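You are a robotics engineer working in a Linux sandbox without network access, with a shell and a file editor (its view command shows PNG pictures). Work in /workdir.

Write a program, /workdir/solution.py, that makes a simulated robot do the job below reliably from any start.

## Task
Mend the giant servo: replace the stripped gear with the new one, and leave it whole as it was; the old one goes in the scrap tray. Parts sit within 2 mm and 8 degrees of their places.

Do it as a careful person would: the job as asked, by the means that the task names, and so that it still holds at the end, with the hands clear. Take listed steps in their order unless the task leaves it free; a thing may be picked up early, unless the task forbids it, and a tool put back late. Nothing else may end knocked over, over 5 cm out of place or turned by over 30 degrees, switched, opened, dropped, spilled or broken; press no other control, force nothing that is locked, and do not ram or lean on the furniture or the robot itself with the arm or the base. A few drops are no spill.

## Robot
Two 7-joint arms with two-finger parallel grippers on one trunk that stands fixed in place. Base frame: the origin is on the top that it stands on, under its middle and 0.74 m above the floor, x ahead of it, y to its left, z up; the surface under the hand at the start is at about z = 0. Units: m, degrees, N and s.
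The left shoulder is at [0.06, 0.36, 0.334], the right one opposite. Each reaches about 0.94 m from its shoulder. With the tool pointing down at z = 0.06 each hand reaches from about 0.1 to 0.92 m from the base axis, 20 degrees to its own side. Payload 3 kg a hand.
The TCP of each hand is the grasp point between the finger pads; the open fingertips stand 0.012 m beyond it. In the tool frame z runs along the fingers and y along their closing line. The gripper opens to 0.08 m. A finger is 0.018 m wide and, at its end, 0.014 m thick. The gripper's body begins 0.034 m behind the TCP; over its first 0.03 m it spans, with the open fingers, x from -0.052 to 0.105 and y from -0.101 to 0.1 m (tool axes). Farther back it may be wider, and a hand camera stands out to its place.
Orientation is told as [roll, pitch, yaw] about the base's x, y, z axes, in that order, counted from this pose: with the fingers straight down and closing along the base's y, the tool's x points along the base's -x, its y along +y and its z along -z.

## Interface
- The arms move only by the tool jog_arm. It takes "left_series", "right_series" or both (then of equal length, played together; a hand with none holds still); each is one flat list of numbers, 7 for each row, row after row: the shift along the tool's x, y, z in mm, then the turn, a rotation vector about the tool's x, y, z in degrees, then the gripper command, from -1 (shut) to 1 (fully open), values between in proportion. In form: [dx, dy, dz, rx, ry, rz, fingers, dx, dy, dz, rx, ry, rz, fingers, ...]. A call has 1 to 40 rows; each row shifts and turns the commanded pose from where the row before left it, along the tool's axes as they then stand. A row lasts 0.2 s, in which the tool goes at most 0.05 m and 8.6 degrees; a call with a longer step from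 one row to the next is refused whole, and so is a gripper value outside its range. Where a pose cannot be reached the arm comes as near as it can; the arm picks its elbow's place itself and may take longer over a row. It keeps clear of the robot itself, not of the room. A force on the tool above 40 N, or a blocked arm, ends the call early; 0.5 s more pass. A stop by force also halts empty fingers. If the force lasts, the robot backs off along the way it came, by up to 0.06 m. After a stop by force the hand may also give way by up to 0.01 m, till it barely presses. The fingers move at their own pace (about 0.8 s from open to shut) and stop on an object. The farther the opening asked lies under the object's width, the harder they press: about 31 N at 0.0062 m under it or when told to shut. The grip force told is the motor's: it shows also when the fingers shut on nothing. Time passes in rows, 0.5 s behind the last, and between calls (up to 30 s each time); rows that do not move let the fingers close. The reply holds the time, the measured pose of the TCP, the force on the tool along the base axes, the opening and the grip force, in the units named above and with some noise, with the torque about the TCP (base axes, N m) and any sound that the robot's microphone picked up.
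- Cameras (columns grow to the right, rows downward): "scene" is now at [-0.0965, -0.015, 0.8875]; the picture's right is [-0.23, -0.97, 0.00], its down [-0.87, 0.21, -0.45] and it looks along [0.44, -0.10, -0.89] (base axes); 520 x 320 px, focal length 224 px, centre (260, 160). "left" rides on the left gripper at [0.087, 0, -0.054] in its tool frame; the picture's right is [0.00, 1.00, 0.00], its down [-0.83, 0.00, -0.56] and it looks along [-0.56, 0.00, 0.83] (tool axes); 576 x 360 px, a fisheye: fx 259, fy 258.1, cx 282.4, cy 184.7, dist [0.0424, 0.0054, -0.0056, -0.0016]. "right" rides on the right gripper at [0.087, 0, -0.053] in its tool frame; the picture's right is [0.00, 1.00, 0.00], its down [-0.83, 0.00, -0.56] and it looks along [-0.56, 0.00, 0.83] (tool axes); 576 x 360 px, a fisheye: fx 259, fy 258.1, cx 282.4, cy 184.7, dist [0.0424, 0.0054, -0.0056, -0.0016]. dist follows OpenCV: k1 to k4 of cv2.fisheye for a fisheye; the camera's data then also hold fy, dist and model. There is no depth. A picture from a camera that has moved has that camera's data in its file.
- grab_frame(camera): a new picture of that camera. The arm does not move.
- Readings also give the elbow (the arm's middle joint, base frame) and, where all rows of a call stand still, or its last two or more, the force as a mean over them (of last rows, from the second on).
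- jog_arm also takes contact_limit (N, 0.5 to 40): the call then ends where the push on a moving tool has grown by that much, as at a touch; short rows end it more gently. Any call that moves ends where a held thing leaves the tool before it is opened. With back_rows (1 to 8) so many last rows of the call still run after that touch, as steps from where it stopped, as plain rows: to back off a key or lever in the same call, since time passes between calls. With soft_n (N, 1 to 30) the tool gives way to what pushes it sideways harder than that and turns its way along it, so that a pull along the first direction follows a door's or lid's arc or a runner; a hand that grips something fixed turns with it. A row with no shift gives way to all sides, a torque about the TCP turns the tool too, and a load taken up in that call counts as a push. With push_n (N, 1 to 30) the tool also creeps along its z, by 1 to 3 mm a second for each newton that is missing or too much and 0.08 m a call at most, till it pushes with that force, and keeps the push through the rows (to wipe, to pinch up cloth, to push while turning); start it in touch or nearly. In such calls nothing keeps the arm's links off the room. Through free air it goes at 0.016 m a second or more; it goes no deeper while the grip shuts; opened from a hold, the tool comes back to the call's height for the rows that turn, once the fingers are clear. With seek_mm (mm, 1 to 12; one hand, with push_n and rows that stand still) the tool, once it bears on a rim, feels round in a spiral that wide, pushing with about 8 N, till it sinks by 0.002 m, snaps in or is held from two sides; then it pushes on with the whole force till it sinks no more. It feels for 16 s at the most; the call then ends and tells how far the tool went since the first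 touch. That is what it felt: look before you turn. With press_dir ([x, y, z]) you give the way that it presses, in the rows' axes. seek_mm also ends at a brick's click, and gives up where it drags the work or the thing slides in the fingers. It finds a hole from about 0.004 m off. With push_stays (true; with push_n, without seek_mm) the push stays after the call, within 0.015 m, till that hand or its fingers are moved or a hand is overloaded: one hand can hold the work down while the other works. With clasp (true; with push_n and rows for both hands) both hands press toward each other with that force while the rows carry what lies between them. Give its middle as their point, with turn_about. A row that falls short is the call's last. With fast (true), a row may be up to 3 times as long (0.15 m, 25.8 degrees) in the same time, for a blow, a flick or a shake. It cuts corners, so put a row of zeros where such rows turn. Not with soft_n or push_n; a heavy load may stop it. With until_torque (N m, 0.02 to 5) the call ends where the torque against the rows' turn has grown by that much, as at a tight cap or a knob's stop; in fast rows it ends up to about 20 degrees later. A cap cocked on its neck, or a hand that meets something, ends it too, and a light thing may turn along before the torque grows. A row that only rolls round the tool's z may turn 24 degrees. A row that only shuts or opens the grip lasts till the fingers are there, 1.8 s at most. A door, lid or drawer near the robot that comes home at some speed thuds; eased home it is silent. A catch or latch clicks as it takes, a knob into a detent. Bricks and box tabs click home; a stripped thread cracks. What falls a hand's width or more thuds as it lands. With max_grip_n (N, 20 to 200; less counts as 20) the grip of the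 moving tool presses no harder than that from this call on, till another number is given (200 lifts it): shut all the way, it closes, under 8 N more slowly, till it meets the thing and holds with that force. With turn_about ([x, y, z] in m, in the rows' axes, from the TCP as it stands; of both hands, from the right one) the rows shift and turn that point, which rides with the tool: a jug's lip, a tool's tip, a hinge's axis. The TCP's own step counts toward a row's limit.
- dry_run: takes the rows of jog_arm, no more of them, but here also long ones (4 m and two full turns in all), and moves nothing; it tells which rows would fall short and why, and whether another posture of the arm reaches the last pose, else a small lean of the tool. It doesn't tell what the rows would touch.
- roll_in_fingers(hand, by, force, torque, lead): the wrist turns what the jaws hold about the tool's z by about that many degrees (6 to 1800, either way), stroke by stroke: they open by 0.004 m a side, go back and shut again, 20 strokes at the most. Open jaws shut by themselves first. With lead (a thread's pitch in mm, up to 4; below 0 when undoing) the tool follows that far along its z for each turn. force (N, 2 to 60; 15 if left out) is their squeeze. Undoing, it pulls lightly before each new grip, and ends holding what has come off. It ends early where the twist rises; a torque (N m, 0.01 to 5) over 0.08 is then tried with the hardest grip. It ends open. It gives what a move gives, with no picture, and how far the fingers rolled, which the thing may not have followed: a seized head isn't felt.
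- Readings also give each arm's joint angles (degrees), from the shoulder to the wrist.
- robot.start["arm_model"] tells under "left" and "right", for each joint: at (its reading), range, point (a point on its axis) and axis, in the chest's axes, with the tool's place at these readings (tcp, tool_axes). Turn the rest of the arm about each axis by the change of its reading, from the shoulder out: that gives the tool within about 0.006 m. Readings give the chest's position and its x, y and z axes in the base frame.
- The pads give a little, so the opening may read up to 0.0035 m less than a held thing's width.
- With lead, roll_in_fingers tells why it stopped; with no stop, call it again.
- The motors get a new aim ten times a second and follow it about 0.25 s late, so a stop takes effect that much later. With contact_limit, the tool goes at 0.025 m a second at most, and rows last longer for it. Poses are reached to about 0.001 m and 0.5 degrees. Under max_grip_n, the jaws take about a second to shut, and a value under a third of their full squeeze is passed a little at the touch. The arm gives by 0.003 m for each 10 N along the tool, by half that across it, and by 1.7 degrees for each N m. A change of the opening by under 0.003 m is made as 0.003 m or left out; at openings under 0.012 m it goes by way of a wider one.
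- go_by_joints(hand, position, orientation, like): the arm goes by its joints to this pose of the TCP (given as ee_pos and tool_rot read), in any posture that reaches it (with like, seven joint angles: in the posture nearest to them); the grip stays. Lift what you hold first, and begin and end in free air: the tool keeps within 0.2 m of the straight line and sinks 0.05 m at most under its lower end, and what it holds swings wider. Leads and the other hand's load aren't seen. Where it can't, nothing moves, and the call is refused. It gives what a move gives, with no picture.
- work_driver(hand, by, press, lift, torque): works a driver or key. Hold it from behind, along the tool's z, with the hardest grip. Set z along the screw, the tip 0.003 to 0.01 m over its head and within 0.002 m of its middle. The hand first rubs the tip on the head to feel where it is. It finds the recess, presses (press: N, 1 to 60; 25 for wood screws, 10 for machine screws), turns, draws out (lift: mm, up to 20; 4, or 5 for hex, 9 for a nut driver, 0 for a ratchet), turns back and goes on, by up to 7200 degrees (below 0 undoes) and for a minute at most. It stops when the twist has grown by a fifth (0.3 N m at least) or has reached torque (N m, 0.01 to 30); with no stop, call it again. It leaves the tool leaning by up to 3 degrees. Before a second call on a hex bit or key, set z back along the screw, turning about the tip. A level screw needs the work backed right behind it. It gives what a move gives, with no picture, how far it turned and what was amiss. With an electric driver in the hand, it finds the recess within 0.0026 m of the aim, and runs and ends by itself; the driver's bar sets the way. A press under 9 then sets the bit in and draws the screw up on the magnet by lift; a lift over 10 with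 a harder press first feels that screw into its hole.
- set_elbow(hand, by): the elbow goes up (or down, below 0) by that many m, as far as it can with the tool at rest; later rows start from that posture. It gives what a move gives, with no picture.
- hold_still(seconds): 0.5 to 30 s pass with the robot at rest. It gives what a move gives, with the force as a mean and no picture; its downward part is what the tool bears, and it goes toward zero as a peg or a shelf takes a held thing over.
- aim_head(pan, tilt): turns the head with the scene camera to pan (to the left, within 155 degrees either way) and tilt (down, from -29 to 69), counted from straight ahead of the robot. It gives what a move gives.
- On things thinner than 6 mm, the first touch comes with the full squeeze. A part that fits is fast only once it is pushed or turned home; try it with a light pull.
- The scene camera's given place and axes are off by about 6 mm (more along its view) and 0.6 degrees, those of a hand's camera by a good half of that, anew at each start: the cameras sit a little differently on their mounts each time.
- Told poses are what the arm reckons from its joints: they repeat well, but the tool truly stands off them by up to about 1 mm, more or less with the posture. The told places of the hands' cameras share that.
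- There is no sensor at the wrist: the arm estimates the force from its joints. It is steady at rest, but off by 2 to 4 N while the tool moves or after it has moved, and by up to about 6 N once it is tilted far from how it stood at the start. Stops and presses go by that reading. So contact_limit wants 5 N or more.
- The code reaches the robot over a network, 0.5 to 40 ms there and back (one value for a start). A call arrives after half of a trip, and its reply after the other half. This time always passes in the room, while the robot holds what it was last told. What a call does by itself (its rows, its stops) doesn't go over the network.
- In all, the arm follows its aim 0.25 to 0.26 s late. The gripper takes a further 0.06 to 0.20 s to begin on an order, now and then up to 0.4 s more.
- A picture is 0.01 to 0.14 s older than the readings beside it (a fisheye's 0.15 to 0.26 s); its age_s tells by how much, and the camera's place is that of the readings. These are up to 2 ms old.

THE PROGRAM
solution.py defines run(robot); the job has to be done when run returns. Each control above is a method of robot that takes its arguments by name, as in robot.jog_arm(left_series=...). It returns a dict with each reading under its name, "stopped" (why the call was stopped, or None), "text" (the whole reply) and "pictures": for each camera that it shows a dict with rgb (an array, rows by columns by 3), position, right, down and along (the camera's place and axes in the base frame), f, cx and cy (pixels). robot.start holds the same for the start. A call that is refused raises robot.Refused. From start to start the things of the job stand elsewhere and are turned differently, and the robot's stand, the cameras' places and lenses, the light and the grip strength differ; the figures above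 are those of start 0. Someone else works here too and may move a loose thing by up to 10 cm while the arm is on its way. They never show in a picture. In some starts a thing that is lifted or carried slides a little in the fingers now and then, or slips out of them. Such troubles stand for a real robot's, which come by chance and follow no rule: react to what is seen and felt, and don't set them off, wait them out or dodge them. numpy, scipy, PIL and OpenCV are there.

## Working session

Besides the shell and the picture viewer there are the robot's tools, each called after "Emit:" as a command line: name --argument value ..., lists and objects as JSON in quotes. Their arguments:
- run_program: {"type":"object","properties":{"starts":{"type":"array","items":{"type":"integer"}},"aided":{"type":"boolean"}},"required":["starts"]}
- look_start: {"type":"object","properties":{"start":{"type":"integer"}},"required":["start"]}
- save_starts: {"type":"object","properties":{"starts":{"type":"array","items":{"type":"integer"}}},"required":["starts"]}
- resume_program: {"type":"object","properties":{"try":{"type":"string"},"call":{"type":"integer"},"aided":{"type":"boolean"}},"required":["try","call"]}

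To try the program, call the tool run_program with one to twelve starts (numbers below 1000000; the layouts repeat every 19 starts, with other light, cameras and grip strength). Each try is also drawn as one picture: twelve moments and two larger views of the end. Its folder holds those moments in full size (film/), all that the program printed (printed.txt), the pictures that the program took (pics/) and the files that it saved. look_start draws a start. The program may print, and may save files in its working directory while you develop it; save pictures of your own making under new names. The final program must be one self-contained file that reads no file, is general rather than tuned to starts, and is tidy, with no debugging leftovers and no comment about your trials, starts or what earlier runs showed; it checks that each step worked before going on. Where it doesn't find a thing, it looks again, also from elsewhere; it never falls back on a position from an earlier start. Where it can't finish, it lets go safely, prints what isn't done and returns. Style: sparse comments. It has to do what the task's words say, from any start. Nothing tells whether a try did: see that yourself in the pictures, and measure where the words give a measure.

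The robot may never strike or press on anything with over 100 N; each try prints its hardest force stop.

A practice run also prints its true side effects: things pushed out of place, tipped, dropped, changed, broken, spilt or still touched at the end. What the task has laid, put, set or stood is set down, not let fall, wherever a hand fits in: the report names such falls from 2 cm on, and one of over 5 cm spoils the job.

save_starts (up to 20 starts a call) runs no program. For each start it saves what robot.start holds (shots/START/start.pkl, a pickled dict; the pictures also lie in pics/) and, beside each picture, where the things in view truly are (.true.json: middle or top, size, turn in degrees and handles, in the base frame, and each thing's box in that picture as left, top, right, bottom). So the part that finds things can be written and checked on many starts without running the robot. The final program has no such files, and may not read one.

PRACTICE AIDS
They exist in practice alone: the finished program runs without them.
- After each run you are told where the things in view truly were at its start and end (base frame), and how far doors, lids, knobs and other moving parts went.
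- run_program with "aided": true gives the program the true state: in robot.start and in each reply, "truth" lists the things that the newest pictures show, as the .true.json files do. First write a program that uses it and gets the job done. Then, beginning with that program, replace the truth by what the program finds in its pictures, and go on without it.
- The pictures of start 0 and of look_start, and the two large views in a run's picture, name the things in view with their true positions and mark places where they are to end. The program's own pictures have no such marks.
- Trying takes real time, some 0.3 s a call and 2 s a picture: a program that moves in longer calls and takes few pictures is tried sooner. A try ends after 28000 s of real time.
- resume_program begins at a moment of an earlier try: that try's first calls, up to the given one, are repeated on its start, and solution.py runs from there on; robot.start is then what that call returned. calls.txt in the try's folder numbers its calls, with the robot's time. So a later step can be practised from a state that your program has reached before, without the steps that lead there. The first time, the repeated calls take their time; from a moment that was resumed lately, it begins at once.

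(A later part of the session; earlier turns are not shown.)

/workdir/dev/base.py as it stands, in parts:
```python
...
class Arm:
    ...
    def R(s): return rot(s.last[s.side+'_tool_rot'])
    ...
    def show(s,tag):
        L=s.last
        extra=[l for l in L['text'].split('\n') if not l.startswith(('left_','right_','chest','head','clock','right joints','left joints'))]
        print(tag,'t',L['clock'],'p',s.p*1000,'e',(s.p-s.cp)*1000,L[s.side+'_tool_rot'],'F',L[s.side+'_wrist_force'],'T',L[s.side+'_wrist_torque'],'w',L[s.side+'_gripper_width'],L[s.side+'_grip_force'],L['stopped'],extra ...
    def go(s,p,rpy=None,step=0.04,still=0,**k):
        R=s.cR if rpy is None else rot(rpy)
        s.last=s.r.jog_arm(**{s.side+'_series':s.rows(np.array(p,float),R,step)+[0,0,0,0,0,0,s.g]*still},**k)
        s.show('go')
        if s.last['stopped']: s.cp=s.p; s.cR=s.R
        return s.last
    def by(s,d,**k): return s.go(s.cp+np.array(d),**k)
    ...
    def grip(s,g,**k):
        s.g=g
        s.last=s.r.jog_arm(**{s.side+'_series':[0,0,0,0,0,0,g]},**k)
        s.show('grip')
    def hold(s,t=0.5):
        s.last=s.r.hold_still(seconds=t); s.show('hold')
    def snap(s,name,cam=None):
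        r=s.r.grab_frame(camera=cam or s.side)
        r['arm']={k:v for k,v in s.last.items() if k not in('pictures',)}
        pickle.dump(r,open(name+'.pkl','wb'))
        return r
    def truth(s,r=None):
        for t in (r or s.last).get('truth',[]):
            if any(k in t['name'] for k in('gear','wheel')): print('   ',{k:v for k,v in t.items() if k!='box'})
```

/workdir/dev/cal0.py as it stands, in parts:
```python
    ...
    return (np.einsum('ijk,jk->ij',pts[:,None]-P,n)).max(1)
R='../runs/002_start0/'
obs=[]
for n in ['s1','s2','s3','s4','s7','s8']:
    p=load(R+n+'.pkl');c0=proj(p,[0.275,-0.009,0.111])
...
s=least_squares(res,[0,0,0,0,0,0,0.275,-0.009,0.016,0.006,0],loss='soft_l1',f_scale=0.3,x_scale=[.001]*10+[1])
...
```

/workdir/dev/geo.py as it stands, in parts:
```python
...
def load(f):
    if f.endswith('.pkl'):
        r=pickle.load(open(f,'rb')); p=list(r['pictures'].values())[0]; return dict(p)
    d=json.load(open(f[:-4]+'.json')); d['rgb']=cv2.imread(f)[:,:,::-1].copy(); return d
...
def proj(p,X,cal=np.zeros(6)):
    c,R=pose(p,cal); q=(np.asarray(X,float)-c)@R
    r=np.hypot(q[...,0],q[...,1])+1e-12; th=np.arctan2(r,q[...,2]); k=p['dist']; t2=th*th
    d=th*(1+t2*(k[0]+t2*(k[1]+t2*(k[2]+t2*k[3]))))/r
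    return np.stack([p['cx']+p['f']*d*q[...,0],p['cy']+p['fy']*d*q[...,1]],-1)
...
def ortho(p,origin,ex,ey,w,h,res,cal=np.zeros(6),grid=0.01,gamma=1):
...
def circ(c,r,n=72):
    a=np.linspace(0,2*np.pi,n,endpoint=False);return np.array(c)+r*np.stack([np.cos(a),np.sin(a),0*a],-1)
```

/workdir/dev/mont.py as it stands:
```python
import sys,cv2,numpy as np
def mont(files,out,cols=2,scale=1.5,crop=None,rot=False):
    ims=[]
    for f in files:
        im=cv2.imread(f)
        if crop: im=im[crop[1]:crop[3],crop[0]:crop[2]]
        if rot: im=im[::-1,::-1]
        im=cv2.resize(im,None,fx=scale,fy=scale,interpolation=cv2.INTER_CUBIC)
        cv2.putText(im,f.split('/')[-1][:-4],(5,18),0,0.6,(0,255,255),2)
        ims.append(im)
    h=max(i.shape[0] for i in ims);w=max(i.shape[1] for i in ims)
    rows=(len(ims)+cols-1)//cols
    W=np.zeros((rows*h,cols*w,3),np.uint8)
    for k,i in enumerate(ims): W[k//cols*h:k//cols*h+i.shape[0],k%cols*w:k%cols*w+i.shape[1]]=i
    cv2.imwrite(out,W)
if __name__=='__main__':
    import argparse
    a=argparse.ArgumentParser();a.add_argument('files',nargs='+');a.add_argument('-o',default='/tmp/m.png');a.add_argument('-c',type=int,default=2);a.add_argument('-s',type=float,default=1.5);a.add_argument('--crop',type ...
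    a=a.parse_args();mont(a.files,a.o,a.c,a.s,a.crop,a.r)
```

View /tmp/m1.png

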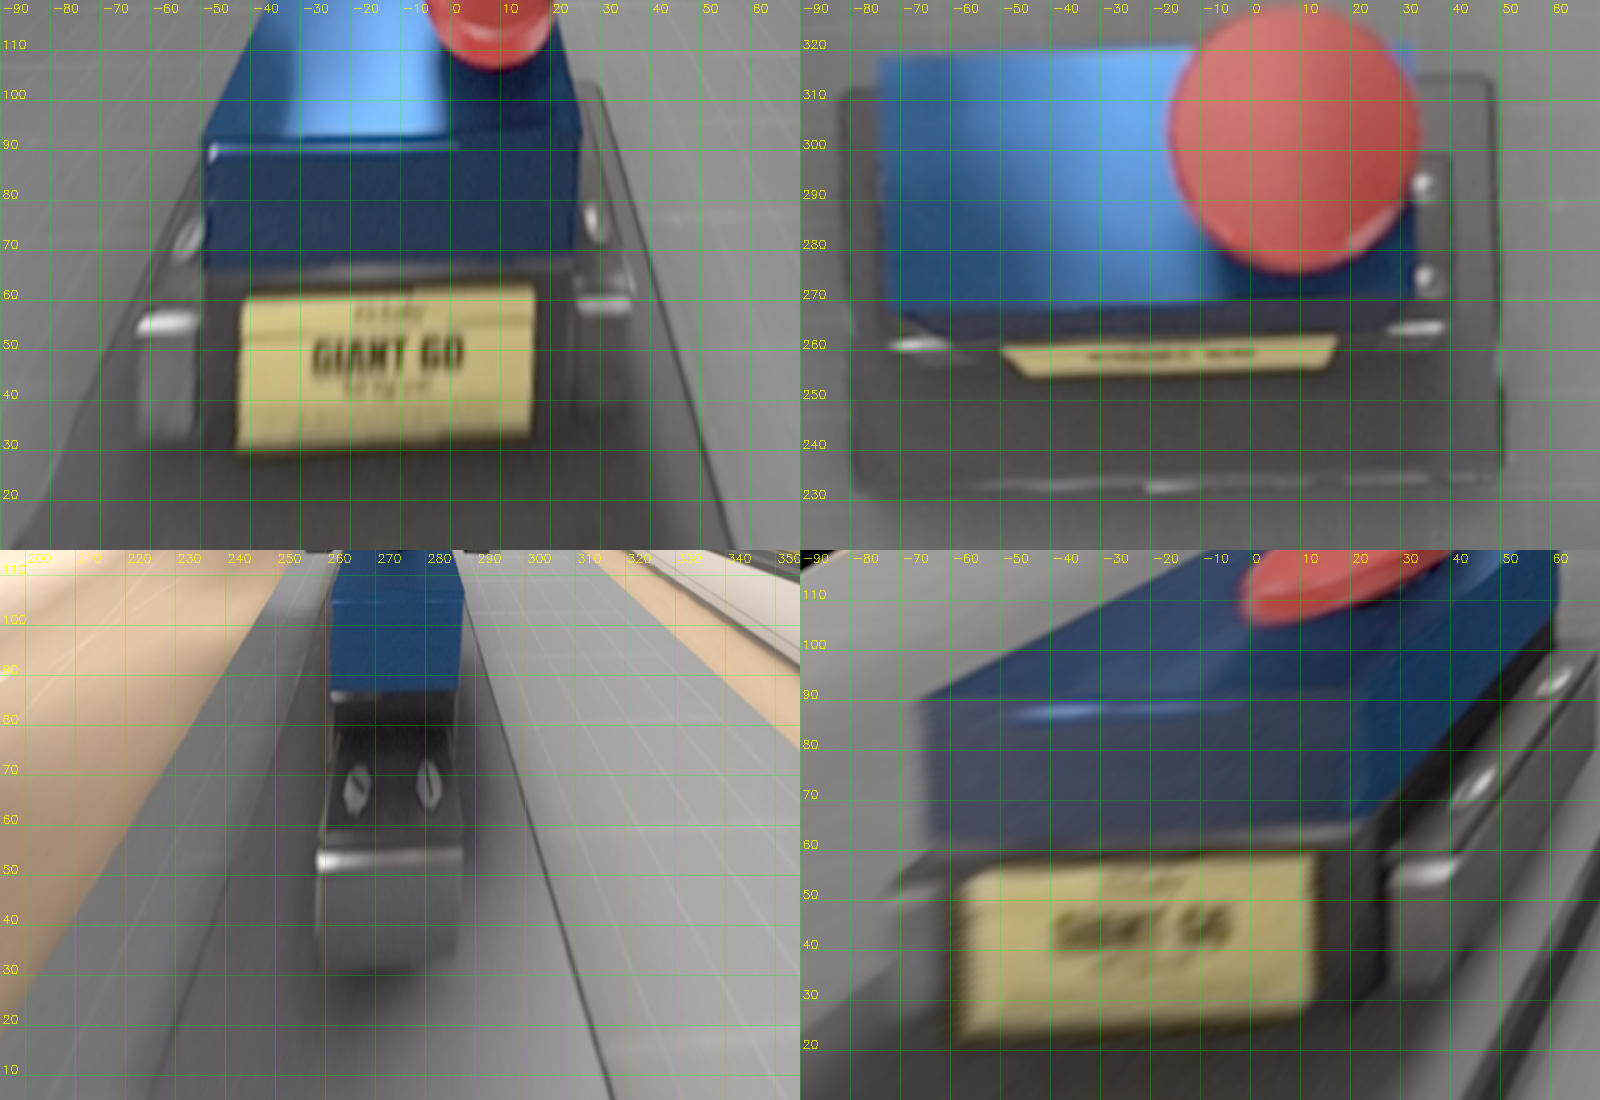

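```bash
cd /workdir/dev; cat > t1.py <<'EOF'
exec(open('cal0.py').read().split('def res')[0])
ims=[]
for p,c in obs:
    X=np.vstack([circ([.275,-.009,0.114],.016),circ([.275,-.009,0.108],.016)])
    uv=proj(p,X);m=uv.mean(0).astype(int)
    im=cv2.resize(p['rgb'][m[1]-55:m[1]+55,m[0]-55:m[0]+55,::-1],None,fx=5,fy=5,interpolation=cv2.INTER_CUBIC)
    for q in uv: cv2.circle(im,tuple(((q-m+55+.5)*5).astype(int).tolist()),1,(0,255,0),-1)
    for q in c: cv2.circle(im,tuple(((q-m+55+.5)*5).astype(int).tolist()),1,(0,255,255),-1)
    ims.append(im);print(p['age_s'],p['position'])
cv2.imwrite('/tmp/m1.png',np.vstack([np.hstack(ims[:3]),np.hstack(ims[3:])]))
EOF
python3 t1.py
```

```text
0.226 [ 0.2235 -0.0008  0.2528]
0.214 [ 0.2232 -0.0005  0.194 ]
0.212 [ 0.1885 -0.0019  0.1924]
0.234 [ 0.1885 -0.1404  0.192 ]
0.243 [ 0.2745 -0.2265  0.213 ]
0.232 [ 0.2742 -0.0964  0.193 ]Traceback (most recent call last):
  File "/workdir/dev/t1.py", line 10, in <module>
    cv2.imwrite('/tmp/m1.png',np.vstack([np.hstack(ims[:3]),np.hstack(ims[3:])]))
                                                            ~~~~~~~~~^^^^^^^^^
    return _nx.concatenate(arrs, 1, dtype=dtype, casting=casting)
           ~~~~~~~~~~~~~~~^^^^^^^^^^^^^^^^^^^^^^^^^^^^^^^^^^^^^^^
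ValueError: all the input array dimensions except for the concatenation axis must match exactly, but along dimension 0, the array at index 0 has size 550 and the array at index 1 has size 450
```

View /tmp/m1.png

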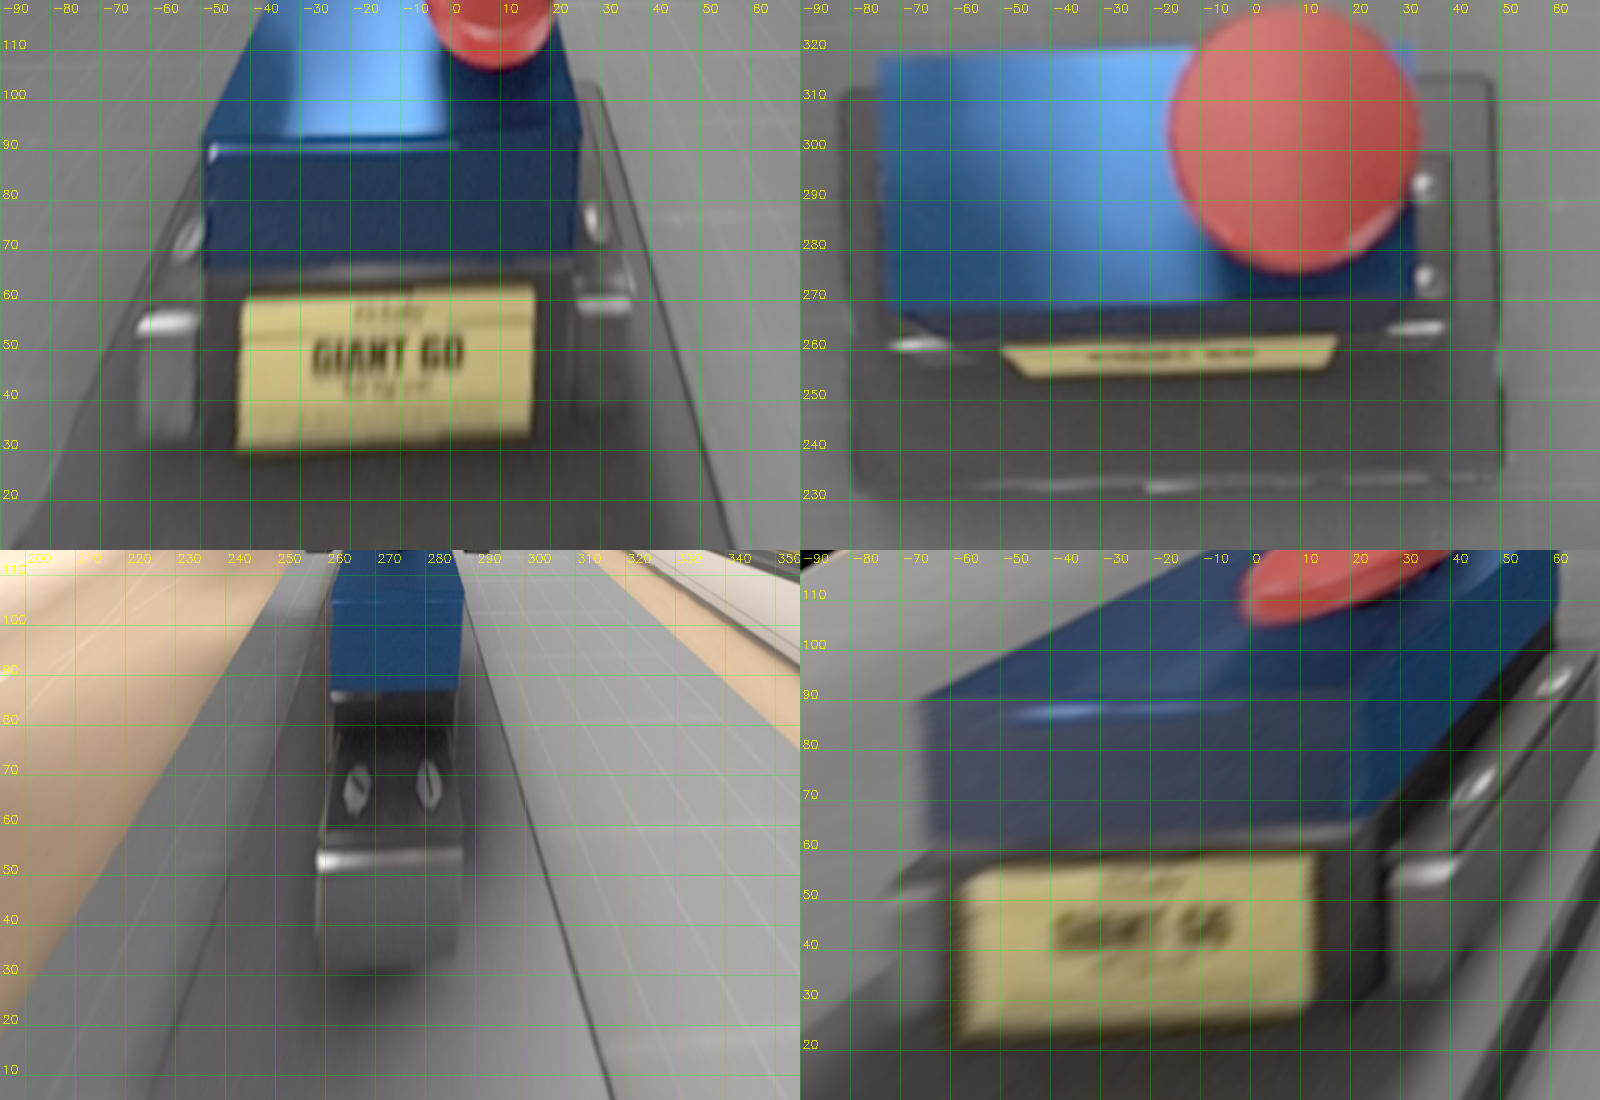

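```bash
cd /workdir; sed -i 's/def go(s,p,rpy=None,step=0.04,still=0,\*\*k):/def go(s,p,rpy=None,step=0.04,still=2,**k):/' dev/base.py; cat dev/base.py > solution.py; cat >> solution.py <<'EOF'
def run(robot):
    a=Arm(robot,'right'); b=Arm(robot,'left')
    a.go([0.36,-0.2,0.33])
    for i,(p,o) in enumerate([([0.31,0,0.2],(0,0,0)),([0.31,0,0.14],(0,0,0)),([0.275,0,0.14],(0,0,0)),([0.275,-0.06,0.14],(0,0,0)),([0.29,0.0,0.14],(0,0,45)),([0.275,0.03,0.14],(0,0,90)),([0.275,-0.009,0.14],(0,0,90)),([0.275,-0.03,0.18],(0,0,90)),([0.26,0.0,0.14],(0,0,135)),([0.25,0.0,0.14],(0,0,180))]):
        a.go(p,o); a.snap('s%d'%i)
    a.go([0.30,-0.1,0.2],(0,0,90))
    b.go([0.36,0.25,0.25],(0,0,0)); b.grip(-1)
    b.go([0.30,0.20,0.10],(0,0,0))
    a.go([0.30,-0.02,0.20],(0,-45,90)); a.snap('h0')
    b.go([0.30,0.18,0.12],(0,0,-90)); a.snap('h1')
    b.go([0.30,0.18,0.12],(0,0,-45)); a.snap('h2')
    b.go([0.30,0.18,0.20],(0,-60,-90)); a.snap('h3')
EOF
```

```text
(no output)
```

Emit:
run_program --starts '[0]'

```text
start 0: the program ran to its end; ended at 38 s after 33 calls; force stops 0; side effects: none; picture: runs/005_start0/film.png
truly, at the start (base frame, m): new gear middle [0.255, -0.14, 0.03], turned -90.0 degrees; output gear middle [0.275, -0.009, 0.096], turned -90.0 degrees; gear cover middle [0.275, 0.01, 0.083], turned -90.0 degrees; servo wheel middle [0.275, -0.009, 0.107], turned -90.0 degrees; scrap tray top [0.355, -0.24, 0.019], turned -90.0 degrees; giant servo leaflet middle [0.589, 0.096, 0.133], turned -86.0 degrees; club t-shirt middle [0.444, -0.465, 0.035], its own corners (two of the hem, then the upper outer ends) [[0.363, -0.461, 0.002], [0.439, -0.442, 0.001], [0.46, -0.563, 0.001], [0.383, -0.392, 0.003]], the middle of its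 top edge [0.535, -0.518, 0.002], 17% lying open; scrap tray middle [0.355, -0.24, 0.026], turned -90.0 degrees; carbon arm middle [0.658, -0.685, 0.213], turned -176.0 degrees
truly, at the end (base frame, m): new gear middle [0.255, -0.14, 0.03], turned -90.0 degrees; output gear middle [0.275, -0.009, 0.096], turned -90.0 degrees; gear cover middle [0.275, 0.01, 0.083], turned -90.0 degrees; servo wheel middle [0.275, -0.009, 0.107], turned -90.0 degrees; scrap tray top [0.355, -0.24, 0.019], turned -90.0 degrees; giant servo middle [0.275, 0.01, 0.054], turned -90.0 degrees; servo board middle [0.315, 0.01, 0.015], turned -90.0 degrees; scrap tray middle [0.355, -0.24, 0.026], turned -90.0 degrees; giant servo leaflet middle [0.589, 0.096, 0.133], turned -86.0 degrees
 0.01] w 0.08 0.1 None []
go t 4.2 p [309.4   0.4 200.7] e [-0.6  0.4  0.7] [0.1, 0.0, 0.1] F [0.8, -0.9, -0.5] T [0.04, 0.13, -0.01] w 0.08 0.0 None []
go t 5.6 p [309.5   0.2 140.2] e [-0.5  0.2  0.2] [0.2, 0.0, 0.1] F [-0.5, 1.3, -0.9] T [-0.14, 0.01, 0.01] w 0.08 0.0 None []
go t 6.7 p [275.1  -0.2 139.9] e [ 0.1 -0.2 -0.1] [0.2, -0.1, 0.1] F [-2.0, 1.6, -1.3] T [-0.21, -0.09, -0.03] w 0.08 0.1 None []
go t 8.0 p [275.3 -59.8 140.6] e [0.3 0.2 0.6] [0.2, 0.0, 0.1] F [-0.1, 3.7, -0.6] T [-0.44, 0.23, 0.05] w 0.08 0.1 None []
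go t 10.2 p [289.9   0.  140.1] e [-0.1  0.   0.1] [0.0, 0.0, 45.2] F [-1.5, 1.9, -0.8] T [-0.2, -0.14, -0.01] w 0.08 0.0 None []
go t 12.3 p [275.   30.5 139.9] e [ 0.   0.5 -0.1] [0.0, 0.2, 90.0] F [-0.4, 0.3, -0.7] T [-0.08, 0.01, 0.09] w 0.08 0.1 None []
go t 13.4 p [275.4  -9.1 140.1] e [ 0.4 -0.1  0.1] [0.0, -0.1, 90.1] F [-1.2, 1.1, -0.6] T [-0.14, -0.09, 0.01] w 0.08 0.0 None []
go t 14.7 p [274.9 -30.  180.4] e [-0.1  0.   0.4] [0.0, -0.1, 90.1] F [-1.2, -0.2, -1.4] T [0.01, -0.01, -0.06] w 0.08 0.0 None []
go t 16.9 p [259.8   0.3 139.7] e [-0.2  0.3 -0.3] [-0.1, 0.1, 135.0] F [-2.0, 0.1, -0.3] T [0.0, -0.13, 0.18] w 0.08 0.1 None []
go t 19.0 p [250.5   0.2 139.6] e [ 0.5  0.2 -0.4] [-0.2, 0.0, 179.9] F [-0.2, 2.0, -0.8] T [-0.11, 0.1, -0.01] w 0.08 0.1 None []
go t 22.3 p [300.1 -99.9 200. ] e [0.1 0.1 0. ] [0.1, -0.2, 90.0] F [-1.7, 0.7, -2.4] T [-0.02, 0.06, -0.07] w 0.08 0.2 None []
go t 24.8 p [360.  250.  249.5] e [ 0.   0.  -0.5] [0.0, 0.0, 0.0] F [1.9, -1.0, 1.1] T [0.14, 0.17, 0.07] w 0.08 0.1 None []
grip t 26.3 p [359.9 249.9 249.3] e [-0.1 -0.1 -0.7] [0.0, 0.0, -0.1] F [1.8, -1.0, 1.1] T [0.13, 0.17, 0.07] w 0.0 23.9 None []
go t 28.5 p [300.3 200.   99.8] e [ 0.3  0.  -0.2] [0.0, 0.0, 0.0] F [1.7, -1.0, 1.6] T [0.07, 0.12, 0.1] w 0.0 23.9 None []
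go t 30.6 p [300.4 -19.7 199.8] e [ 0.4  0.3 -0.2] [0.2, -45.1, 90.1] F [-2.4, 2.8, 0.0] T [-0.17, -0.04, -0.21] w 0.08 0.0 None []
go t 33.9 p [299.8 180.3 120.2] e [-0.2  0.3  0.2] [0.1, 0.1, -89.9] F [-0.5, -0.9, -0.3] T [0.04, -0.08, 0.12] w 0.0 24.3 None []
go t 36.1 p [299.9 180.6 119.8] e [-0.1  0.6 -0.2] [0.1, 0.1, -44.8] F [0.1, -1.5, 0.7] T [0.04, -0.1, 0.22] w 0.0 24.5 None []
go t 37.5 p [301.6 179.5 143.2] e [  1.6  -0.5 -56.8] [-5.2, -17.2, -56.1] F [-0.6, 0.1, 0.7] T [-0.12, 0.0, 0.18] w 0.0 24.0 None ['left hand out of reach, approached as far as the arm can: row 4 (row 4: joint 4 at its end (1 is at the shoulder); short by 0.007 m and 6.0 degrees)']
```

```bash
cd /workdir/dev; sed -i "s#runs/002_start0#runs/005_start0#; s#for n in \['s1','s2','s3','s4','s7','s8'\]#for n in ['s%d'%i for i in range(10)]#" cal0.py; python3 cal0.py; cd ..; R=runs/005_start0; python3 dev/mont.py $(ls $R/pics/*_right.png | tail -4) -r -c 2 -s 1.5 -o /tmp/m2.png
```

```text
[  1.0917   2.5168  -5.6039  -4.0271   2.8513   3.9854 273.6604  -9.502   15.3165   6.7095 491.5446] 0.7990769086876679
```

View /tmp/m2.png

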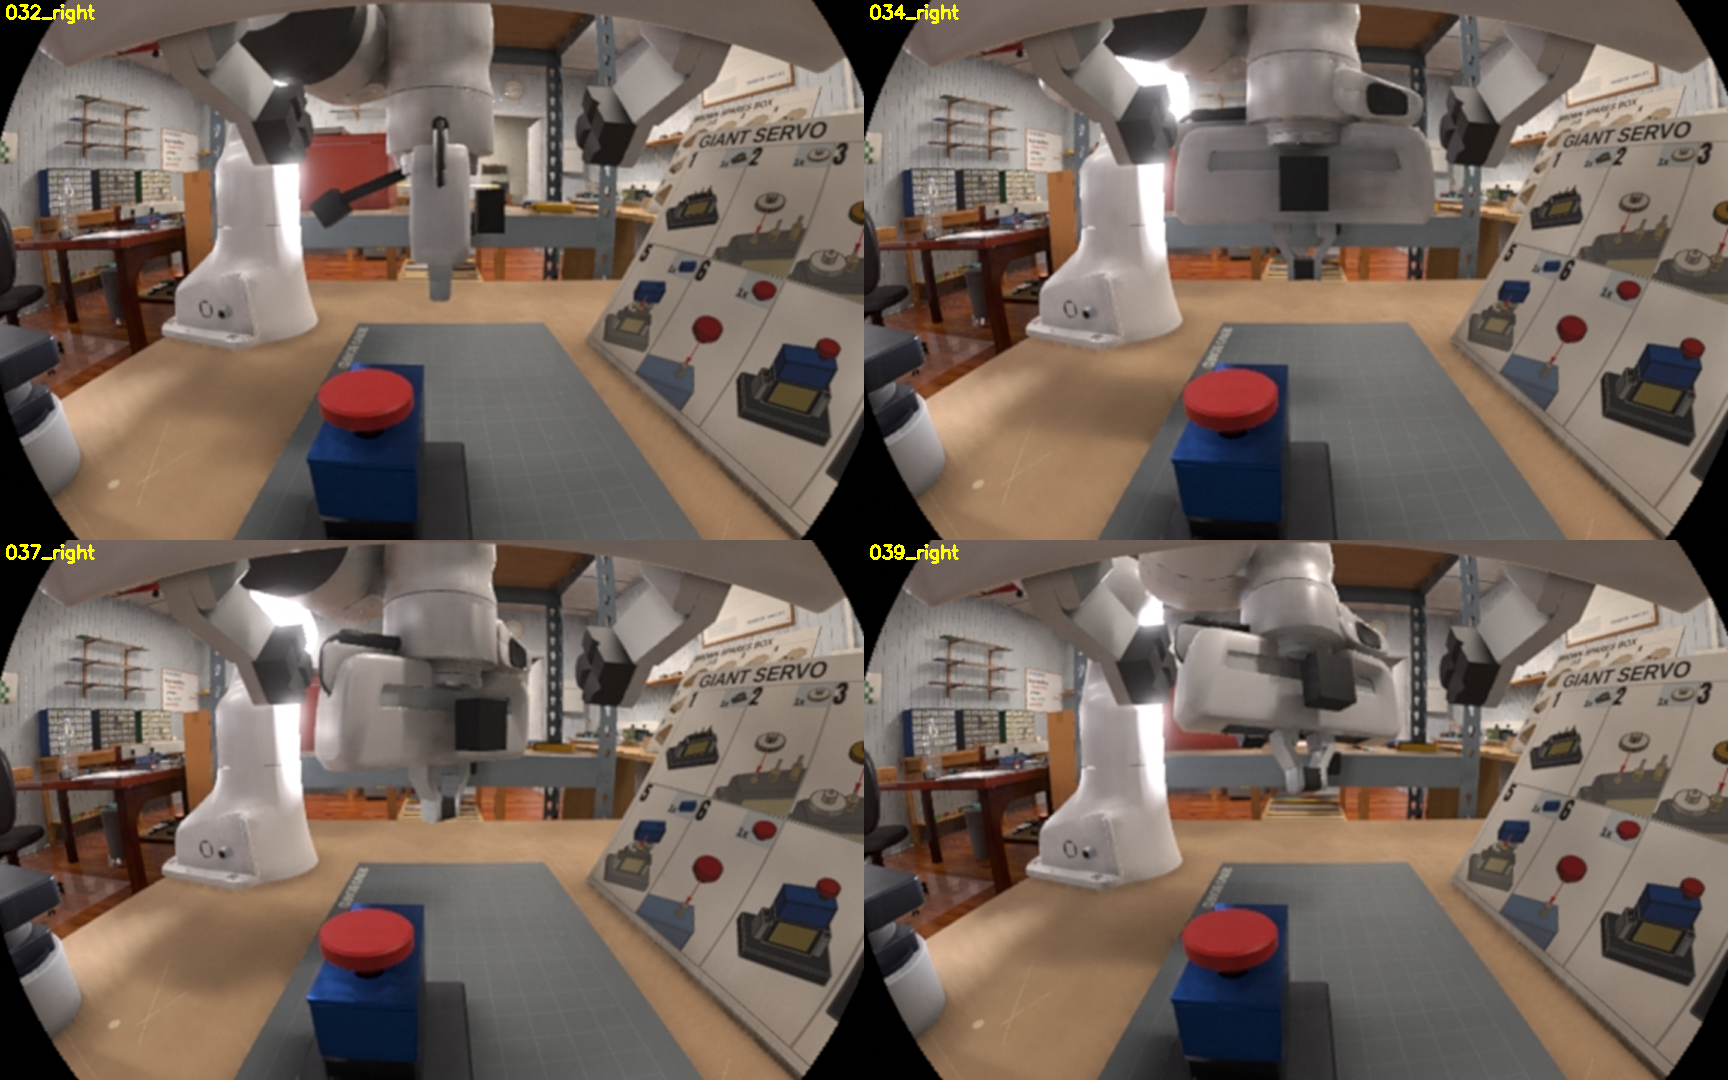

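```bash
cd /workdir/dev; cat > t1.py <<'EOF'
exec(open('cal0.py').read().split('np.save')[0])
ims=[]
x=s.x
for p,c in obs:
    X=np.vstack([circ([x[6],x[7],0.114],x[8]),circ([x[6],x[7],0.114-x[9]],x[8])])
    uv=proj(p,X,x[:6]);m=uv.mean(0).astype(int)
    im=cv2.resize(cv2.getRectSubPix(p['rgb'][:,:,::-1].copy(),(111,111),tuple(m.astype(float))),None,fx=3,fy=3,interpolation=cv2.INTER_CUBIC)
    for q in uv[::2]: cv2.circle(im,tuple(((q-m+55+.5)*3).astype(int).tolist()),1,(0,255,0),-1)
    for q in c[::2]: cv2.circle(im,tuple(((q-m+55+.5)*3).astype(int).tolist()),1,(0,255,255),-1)
    ims.append(im)
a=ortho(load(R+'h0.pkl'),[0.3,0.2,0.17],[1,0,0],[0,0,1],0.333,0.2,0.0004,gamma=.6)
b=ortho(load(R+'h1.pkl'),[0.3,0.16,0.19],[1,0,0],[0,0,1],0.333,0.2,0.0004,gamma=.6)
W=np.hstack([a,b])[:,:1665]
cv2.imwrite('/tmp/m1.png',np.vstack([np.hstack(ims[:5]),np.hstack(ims[5:]),W]))
EOF
python3 t1.py
```

```text
[  1.0917   2.5168  -5.6039  -4.0271   2.8513   3.9854 273.6604  -9.502   15.3165   6.7095 491.5446] 0.7990769086876679
```

View /tmp/m1.png

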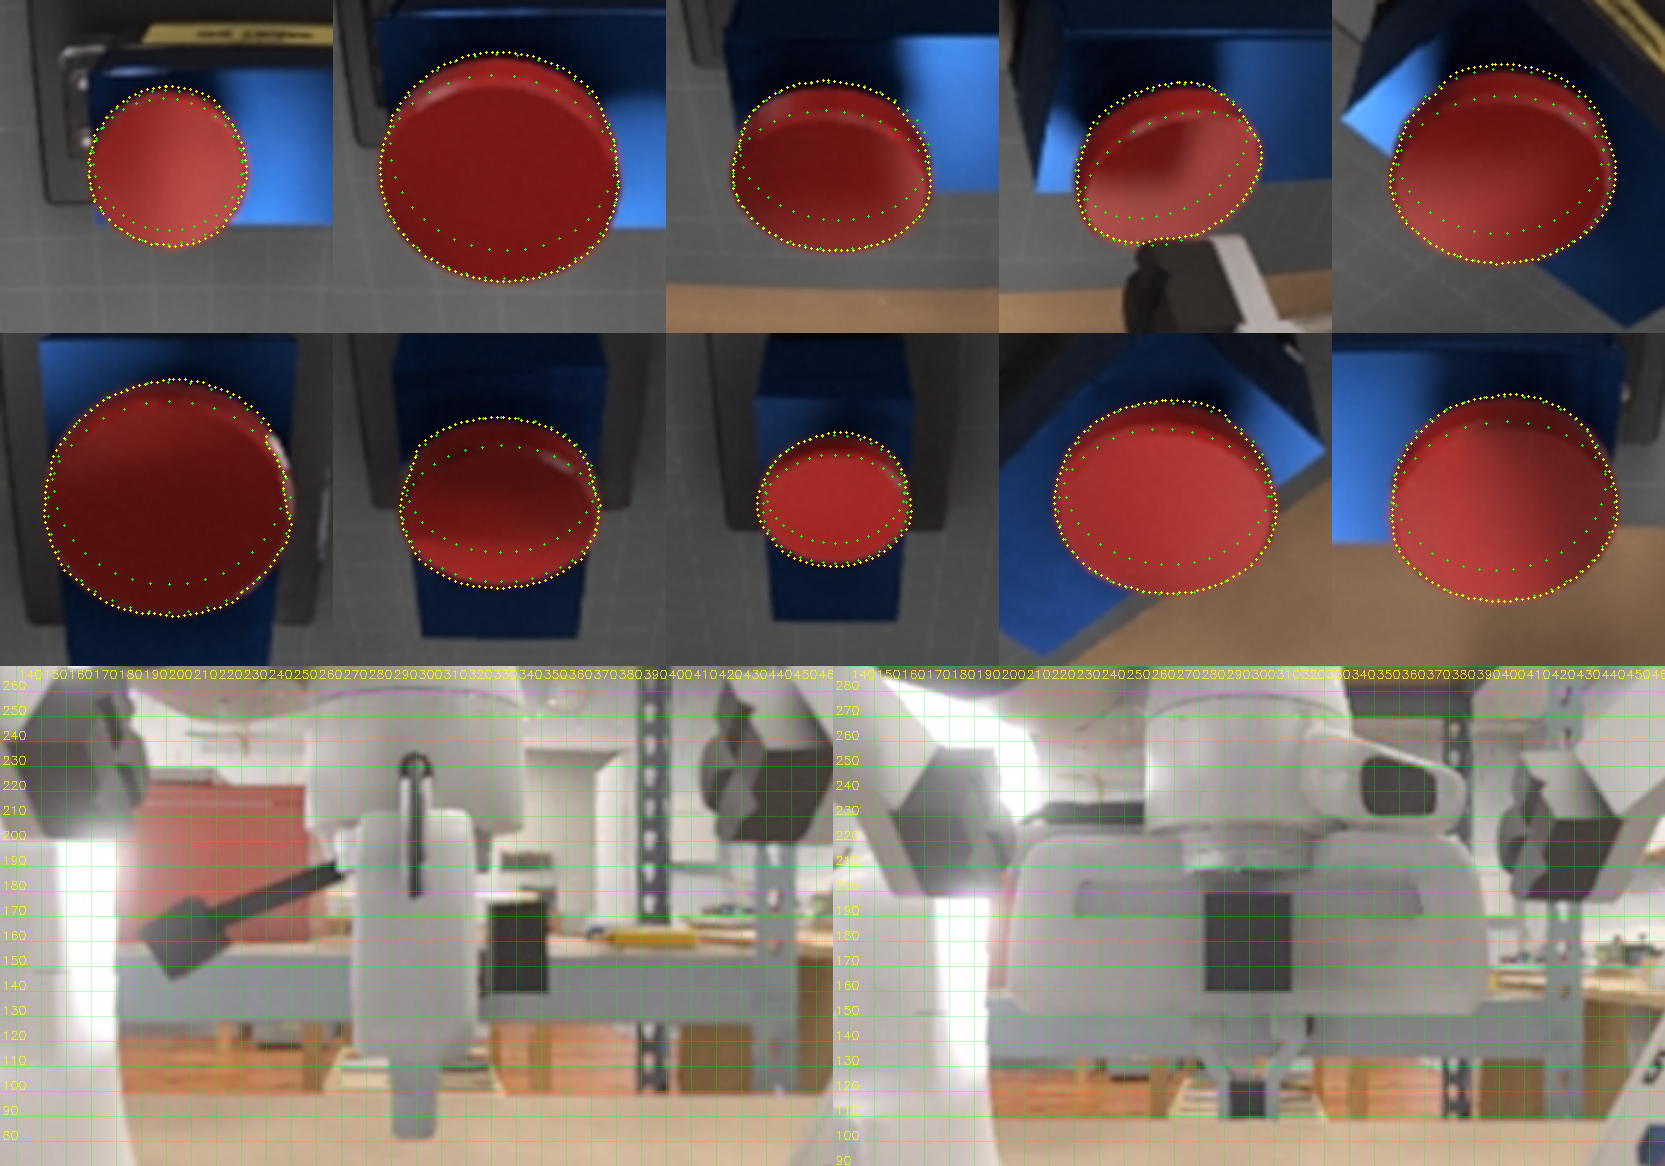

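```bash
cd /workdir/dev; cat > kin.py <<'EOF'
from geo import *
S=pickle.load(open('../shots/0/start.pkl','rb'))
R0=np.diag([-1.,1,-1])
def rot(rpy): return Rot.from_euler('xyz',rpy,degrees=True).as_matrix()@R0
def fk(side,q):
    m=S['arm_model'][side];R=np.eye(3);t=np.zeros(3)
    for a,p,at,qi in zip(m['axis'],m['point'],m['at'],q):
        Ri=Rot.from_rotvec(np.array(a)*np.radians(qi-at)).as_matrix()
        t=t+R@(np.array(p)-Ri@np.array(p));R=R@Ri
    return R@np.array(m['tcp'])+t+[0,0,0.334],R@np.array(m['tool_axes']).T
def ik(side,p,R,q0=None):
    m=S['arm_model'][side];q0=np.array(m['at'] if q0 is None else q0);lo,hi=np.array(m['range']).T
    def f(q):
        a,b=fk(side,q);return np.r_[(a-p)*1000,np.degrees(Rot.from_matrix(R.T@b).as_rotvec())*3,(q-q0)*0.002]
    s=least_squares(f,q0,bounds=(lo,hi));return s.x,np.linalg.norm(s.fun[:6])
if __name__=='__main__':
  np.set_printoptions(precision=0)
  for sx,sy in [(.275,.01),(.275,.11),(.225,.06),(.225,.11),(.225,.01)]:
    print('servo',sx,sy)
    for name,side,p,o in [('L hold','left',[sx,sy+.06,.068],(0,-45,-90)),('R hold','right',[sx,sy-.06,.068],(0,-45,90)),('L work','left',[sx,sy+.02,.14],(0,0,-90)),('L pull','left',[sx,sy,.13],(0,-15,-90)),('R work','right',[sx,sy-.02,.14],(0,0,90)),('R new','right',[sx-.02,sy-.15,.14],(0,0,90)),('R new lo','right',[sx-.02,sy-.15,.035],(0,0,90)),('L new','left',[sx-.02,sy-.15,.035],(0,0,-90)),('R tray','right',[sx+.08,sy-.25,.14],(0,0,90)),('L tray','left',[sx+.08,sy-.25,.035],(0,0,-90))]:
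        q,e=ik(side,np.array(p),rot(o));print('  ',name,q,round(e,2))
EOF
python3 kin.py
```

```text
servo 0.275 0.01
   L hold [  38.    8.    8.  160.  127.   37. -168.] 0.0
   R hold [  37.   10.   11.  158.  129.   35. -168.] 0.0
   L work [ 37.  -4.  21. 157.   3.  26. -35.] 0.0
   L pull [ 36.  -0.  27. 159.  42.  10. -68.] 0.0
   R work [ 28.  -2.  31. 154.   2.  27. -33.] 0.0
   R new [ 23. -23.  34. 174.  28.  28. -60.] 0.0
   R new lo [ 42.  11.  -4. 170. -38.  -1. -14.] 0.0
   L new [ 42.  33.  23. 127. -30.  25.  -0.] 0.0
   R tray [ 25. -16.  -4. 171.  -2.  25. -66.] 0.0
   L tray [ 45.  48.  21.  97. -24.  40. -12.] 0.0
servo 0.275 0.11
   L hold [  19.    2.    8.  170.  111.   42. -171.] 0.0
   R hold [  59.   17.    1.  144.  135.   30. -162.] 0.0
   L work [ 45. -16.   2. 171.   1.  25. -44.] 0.0
   L pull [ 76. -14. -26. 174.  29.   8. -68.] 0.0
   R work [ 31.  13.  33. 138. -13.  33. -17.] 0.0
   R new [ 34.  -7.  27. 161.   7.  26. -37.] 0.0
   R new lo [ 35.  17.  16. 156. -34.   8.  -6.] 0.0
   L new [ 35.  24.  22. 144. -34.  16.  -1.] 0.0
   R tray [ 24.  -8.  13. 162.   4.  26. -56.] 0.0
   L tray [ 36.  37.  22. 118. -28.  30. -12.] 0.0
servo 0.225 0.06
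   L hold [  29.    2.   16.  172.  130.   40. -173.] 0.0
   R hold [  52.   11.    9.  155.  143.   32. -170.] 0.0
   L work [ 50. -15.  11. 170.   6.  25. -35.] 0.0
   L pull [ 61.  -9.   9. 170.  53.   8. -72.] 0.0
   R work [ 31.   2.  36. 150.  -3.  28. -21.] 0.0
   R new [ 48. -18.  17. 173.  13.  26. -37.] 0.0
   R new lo [ 50.  12.   1. 167. -38.   0.  -0.] 0.0
   L new [ 43.  27.  23. 139. -33.  19.   6.] 0.0
   R tray [ 20. -20.  20. 174.  15.  26. -65.] 0.0
   L tray [ 43.  40.  22. 113. -27.  32.  -6.] 0.0
servo 0.225 0.11
   L hold [ -61.   18.   87.  174.  121.   27. -187.] 0.0
   R hold [  65.   15.    1.  148.  145.   30. -166.] 0.0
   L work [ 15. -31.  54. 174.  47.  35. -66.] 0.0
   L pull [ 21. -22.  50. 174.  76.  22. -91.] 0.0
   R work [ 33.  10.  36. 141. -11.  31. -12.] 0.0
   R new [ 42. -11.  27. 165.  12.  26. -32.] 0.0
   R new lo [ 43.  15.  13. 160. -37.   6.   3.] 0.0
   L new [ 41.  22.  22. 147. -35.  14.   6.] 0.0
   R tray [ 34. -14.  10. 169.   6.  25. -52.] 0.0
   L tray [ 39.  35.  23. 123. -29.  27.  -6.] 0.0
servo 0.225 0.01
   L hold [  40.    5.   13.  165.  137.   37. -172.] 0.0
   R hold [  40.    7.   16.  162.  139.   35. -172.] 0.0
   L work [ 44.  -8.  20. 162.   6.  26. -31.] 0.0
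   L pull [ 48.  -3.  24. 163.  48.   8. -65.] 0.0
   R work [ 35.  -5.  31. 159.   6.  26. -30.] 0.0
   R new [  4. -61.  77. 174.  74.  63. -79.] 0.0
   R new lo [ 64.  11. -19. 174. -41.  -5.  -4.] 0.0
   L new [ 46.  31.  24. 130. -31.  24.   6.] 0.0
   R tray [ -21.  -43.   67.  174.   61.   45. -103.] 0.0
   L tray [ 47.  45.  21. 102. -25.  37.  -7.] 0.0
```

```bash
cd /workdir; cat dev/base.py > solution.py; cat >> solution.py <<'EOF'
def run(robot):
    a=Arm(robot,'right'); b=Arm(robot,'left'); a.g=0.055/0.04-1
    a.go([0.275,-0.06,0.14],(0,0,90))
    b.grip(-1)
    b.go([0.275,0.0687,0.10],(0,-40,-90),step=0.02); b.snap('b0')
    b.go([0.275,0.0687,0.06],step=0.002,contact_limit=8,still=0); b.hold(); b.snap('b1')
    zt=b.cR.T@np.array([0,0,-1.])
    b.last=robot.jog_arm(left_series=[0,0,0,0,0,0,-1]*8,push_n=20,push_stays=True,press_dir=[float(v) for v in zt]); b.show('push'); b.snap('b2')
    a.go([0.275,-0.005,0.12],(0,-15,90),step=0.02); a.snap('a0')
    a.go([0.275,-0.005,0.09],step=0.01); a.snap('a1')
    a.grip(-1,max_grip_n=60); a.snap('a2')
    for i in range(14):
        a.by([0,0,0.001],still=2); print('    left',a.last['left_wrist_force'],a.last['left_ee_pos'])
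        if 'pop' in a.last['text']: break
    b.snap('b3')
    a.by([0,0,0.004]); a.truth()
EOF
```

```text
(no output)
```

Emit:
resume_program --try "runs/004_start0" --call 74 --aided true

```text
start 0: the program ran to its end; ended at 98 s after 31 calls; force stops 0; side effects: giant case is still touched; giant cover is still touched; picture: runs/006_start0/film.png
truly, at the start (base frame, m): new gear middle [0.255, -0.14, 0.03], turned -90.0 degrees; output gear middle [0.275, -0.009, 0.096], turned -90.0 degrees; gear cover middle [0.275, 0.01, 0.083], turned -90.0 degrees; servo wheel middle [0.275, -0.009, 0.107], turned -90.0 degrees; scrap tray top [0.355, -0.24, 0.019], turned -90.0 degrees; giant servo leaflet middle [0.589, 0.096, 0.133], turned -86.0 degrees; club t-shirt middle [0.444, -0.465, 0.035], its own corners (two of the hem, then the upper outer ends) [[0.363, -0.461, 0.002], [0.439, -0.442, 0.001], [0.46, -0.563, 0.001], [0.383, -0.392, 0.003]], the middle of its top edge [0.535, -0.518, 0.002], 17% lying open; scrap tray middle [0.355, -0.24, 0.026], turned -90.0 degrees; carbon arm middle [0.658, -0.685, 0.213], turned -176.0 degrees
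truly, at the end (base frame, m): new gear middle [0.255, -0.14, 0.03], turned -90.0 degrees; gear cover middle [0.277, 0.01, 0.101], turned -90.0 degrees; servo wheel middle [0.391, -0.12, 0.022], turned -90.0 degrees; scrap tray top [0.355, -0.24, 0.019], turned -90.0 degrees; giant servo middle [0.275, 0.01, 0.054], turned -90.0 degrees; servo board middle [0.315, 0.01, 0.015], turned -90.0 degrees; scrap tray middle [0.355, -0.24, 0.026], turned -90.0 degrees; giant servo leaflet middle [0.589, 0.096, 0.133], turned -86.0 degrees
F [-1.2, 0.3, -0.1] T [0.04, -0.08, -0.05] w 0.0348 31.2 None []
    left [-1.7, 1.3, 20.8] [0.2753, 0.069, 0.067]
go t 87.6 p [275.5  -5.1  95.4] e [ 0.5 -0.1 -0.6] [-0.3, -14.8, 90.1] F [-1.2, -0.4, -0.4] T [0.1, -0.03, -0.07] w 0.0348 31.7 None []
    left [-1.7, 1.2, 18.1] [0.2753, 0.069, 0.067]
go t 88.8 p [275.6  -5.1  96.4] e [ 0.6 -0.1 -0.6] [-0.3, -14.8, 90.1] F [-0.6, -0.1, -0.6] T [0.03, 0.04, -0.04] w 0.0348 30.8 None []
    left [-2.6, 2.8, 22.2] [0.2753, 0.069, 0.067]
go t 90.0 p [275.6  -4.9  97.5] e [ 0.6  0.1 -0.5] [-0.3, -14.8, 90.1] F [-0.1, -0.2, -0.6] T [0.04, 0.08, 0.01] w 0.0348 30.1 None []
    left [-1.8, 1.5, 17.8] [0.2754, 0.069, 0.067]
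go t 91.2 p [275.4  -5.   98.2] e [ 0.4  0.  -0.8] [-0.3, -14.8, 90.1] F [0.0, 0.3, -1.3] T [-0.01, 0.11, 0.02] w 0.0348 30.9 None []
    left [-3.0, 2.8, 23.8] [0.2754, 0.069, 0.067]
go t 92.4 p [275.5  -5.   99.3] e [ 0.5  0.  -0.7] [-0.3, -14.8, 90.1] F [0.6, -0.2, -1.0] T [0.08, 0.21, 0.05] w 0.0348 31.0 None []
    left [-1.4, 1.6, 16.7] [0.2754, 0.069, 0.067]
go t 93.6 p [275.5  -4.8 100.3] e [ 0.5  0.2 -0.7] [-0.3, -14.8, 90.1] F [0.3, -0.4, -1.8] T [0.11, 0.19, 0.02] w 0.0348 30.8 None []
    left [-2.2, 1.9, 22.5] [0.2754, 0.069, 0.0669]
go t 94.8 p [275.6  -5.1 101.8] e [ 0.6 -0.1 -0.2] [-0.3, -14.8, 90.1] F [0.8, -0.3, -1.6] T [0.09, 0.31, 0.05] w 0.0348 31.0 None []
    left [-2.3, 2.7, 18.7] [0.2754, 0.0689, 0.0669]
go t 96.0 p [275.6  -5.  102.7] e [ 0.6  0.  -0.3] [-0.3, -14.8, 90.1] F [0.6, -0.6, -1.9] T [0.12, 0.27, 0.02] w 0.0348 31.3 None []
    left [-1.7, 1.2, 20.9] [0.2755, 0.0689, 0.0669]
go t 97.2 p [275.6  -5.3 103.7] e [ 0.6 -0.3 -0.3] [-0.3, -14.8, 90.1] F [0.0, -0.1, -1.9] T [0.08, 0.18, 0.03] w 0.0348 31.1 None []
    left [-1.5, 1.3, 18.0] [0.2755, 0.0689, 0.0669]
go t 98.4 p [275.6  -5.  107.5] e [ 0.6  0.  -0.5] [-0.3, -14.8, 90.1] F [-1.7, -0.4, -2.3] T [0.12, 0.1, -0.11] w 0.0348 30.8 None []
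    {'name': 'new gear', 'centre': [0.255, -0.14, 0.03], 'size': [0.027, 0.027, 0.01], 'yaw': -90.0, 'tilt': 0, 'foot_top_z': [0.025, 0.035]}
    {'name': 'output gear', 'centre': [0.275, -0.009, 0.096], 'size': [0.027, 0.027, 0.022], 'yaw': -90.0, 'tilt': 0, 'foot_top_z': [0.085, 0.107]}
    {'name': 'gear cover', 'centre': [0.277, 0.01, 0.101], 'size': [0.074, 0.035, 0.028], 'yaw': -90.0, 'tilt': 0, 'foot_top_z': [0.087, 0.115]}
    {'name': 'servo wheel', 'centre': [0.391, -0.12, 0.022], 'size': [0.032, 0.032, 0.013], 'yaw': -90.0, 'tilt': 0, 'foot_top_z': [0.015, 0.028]}
```

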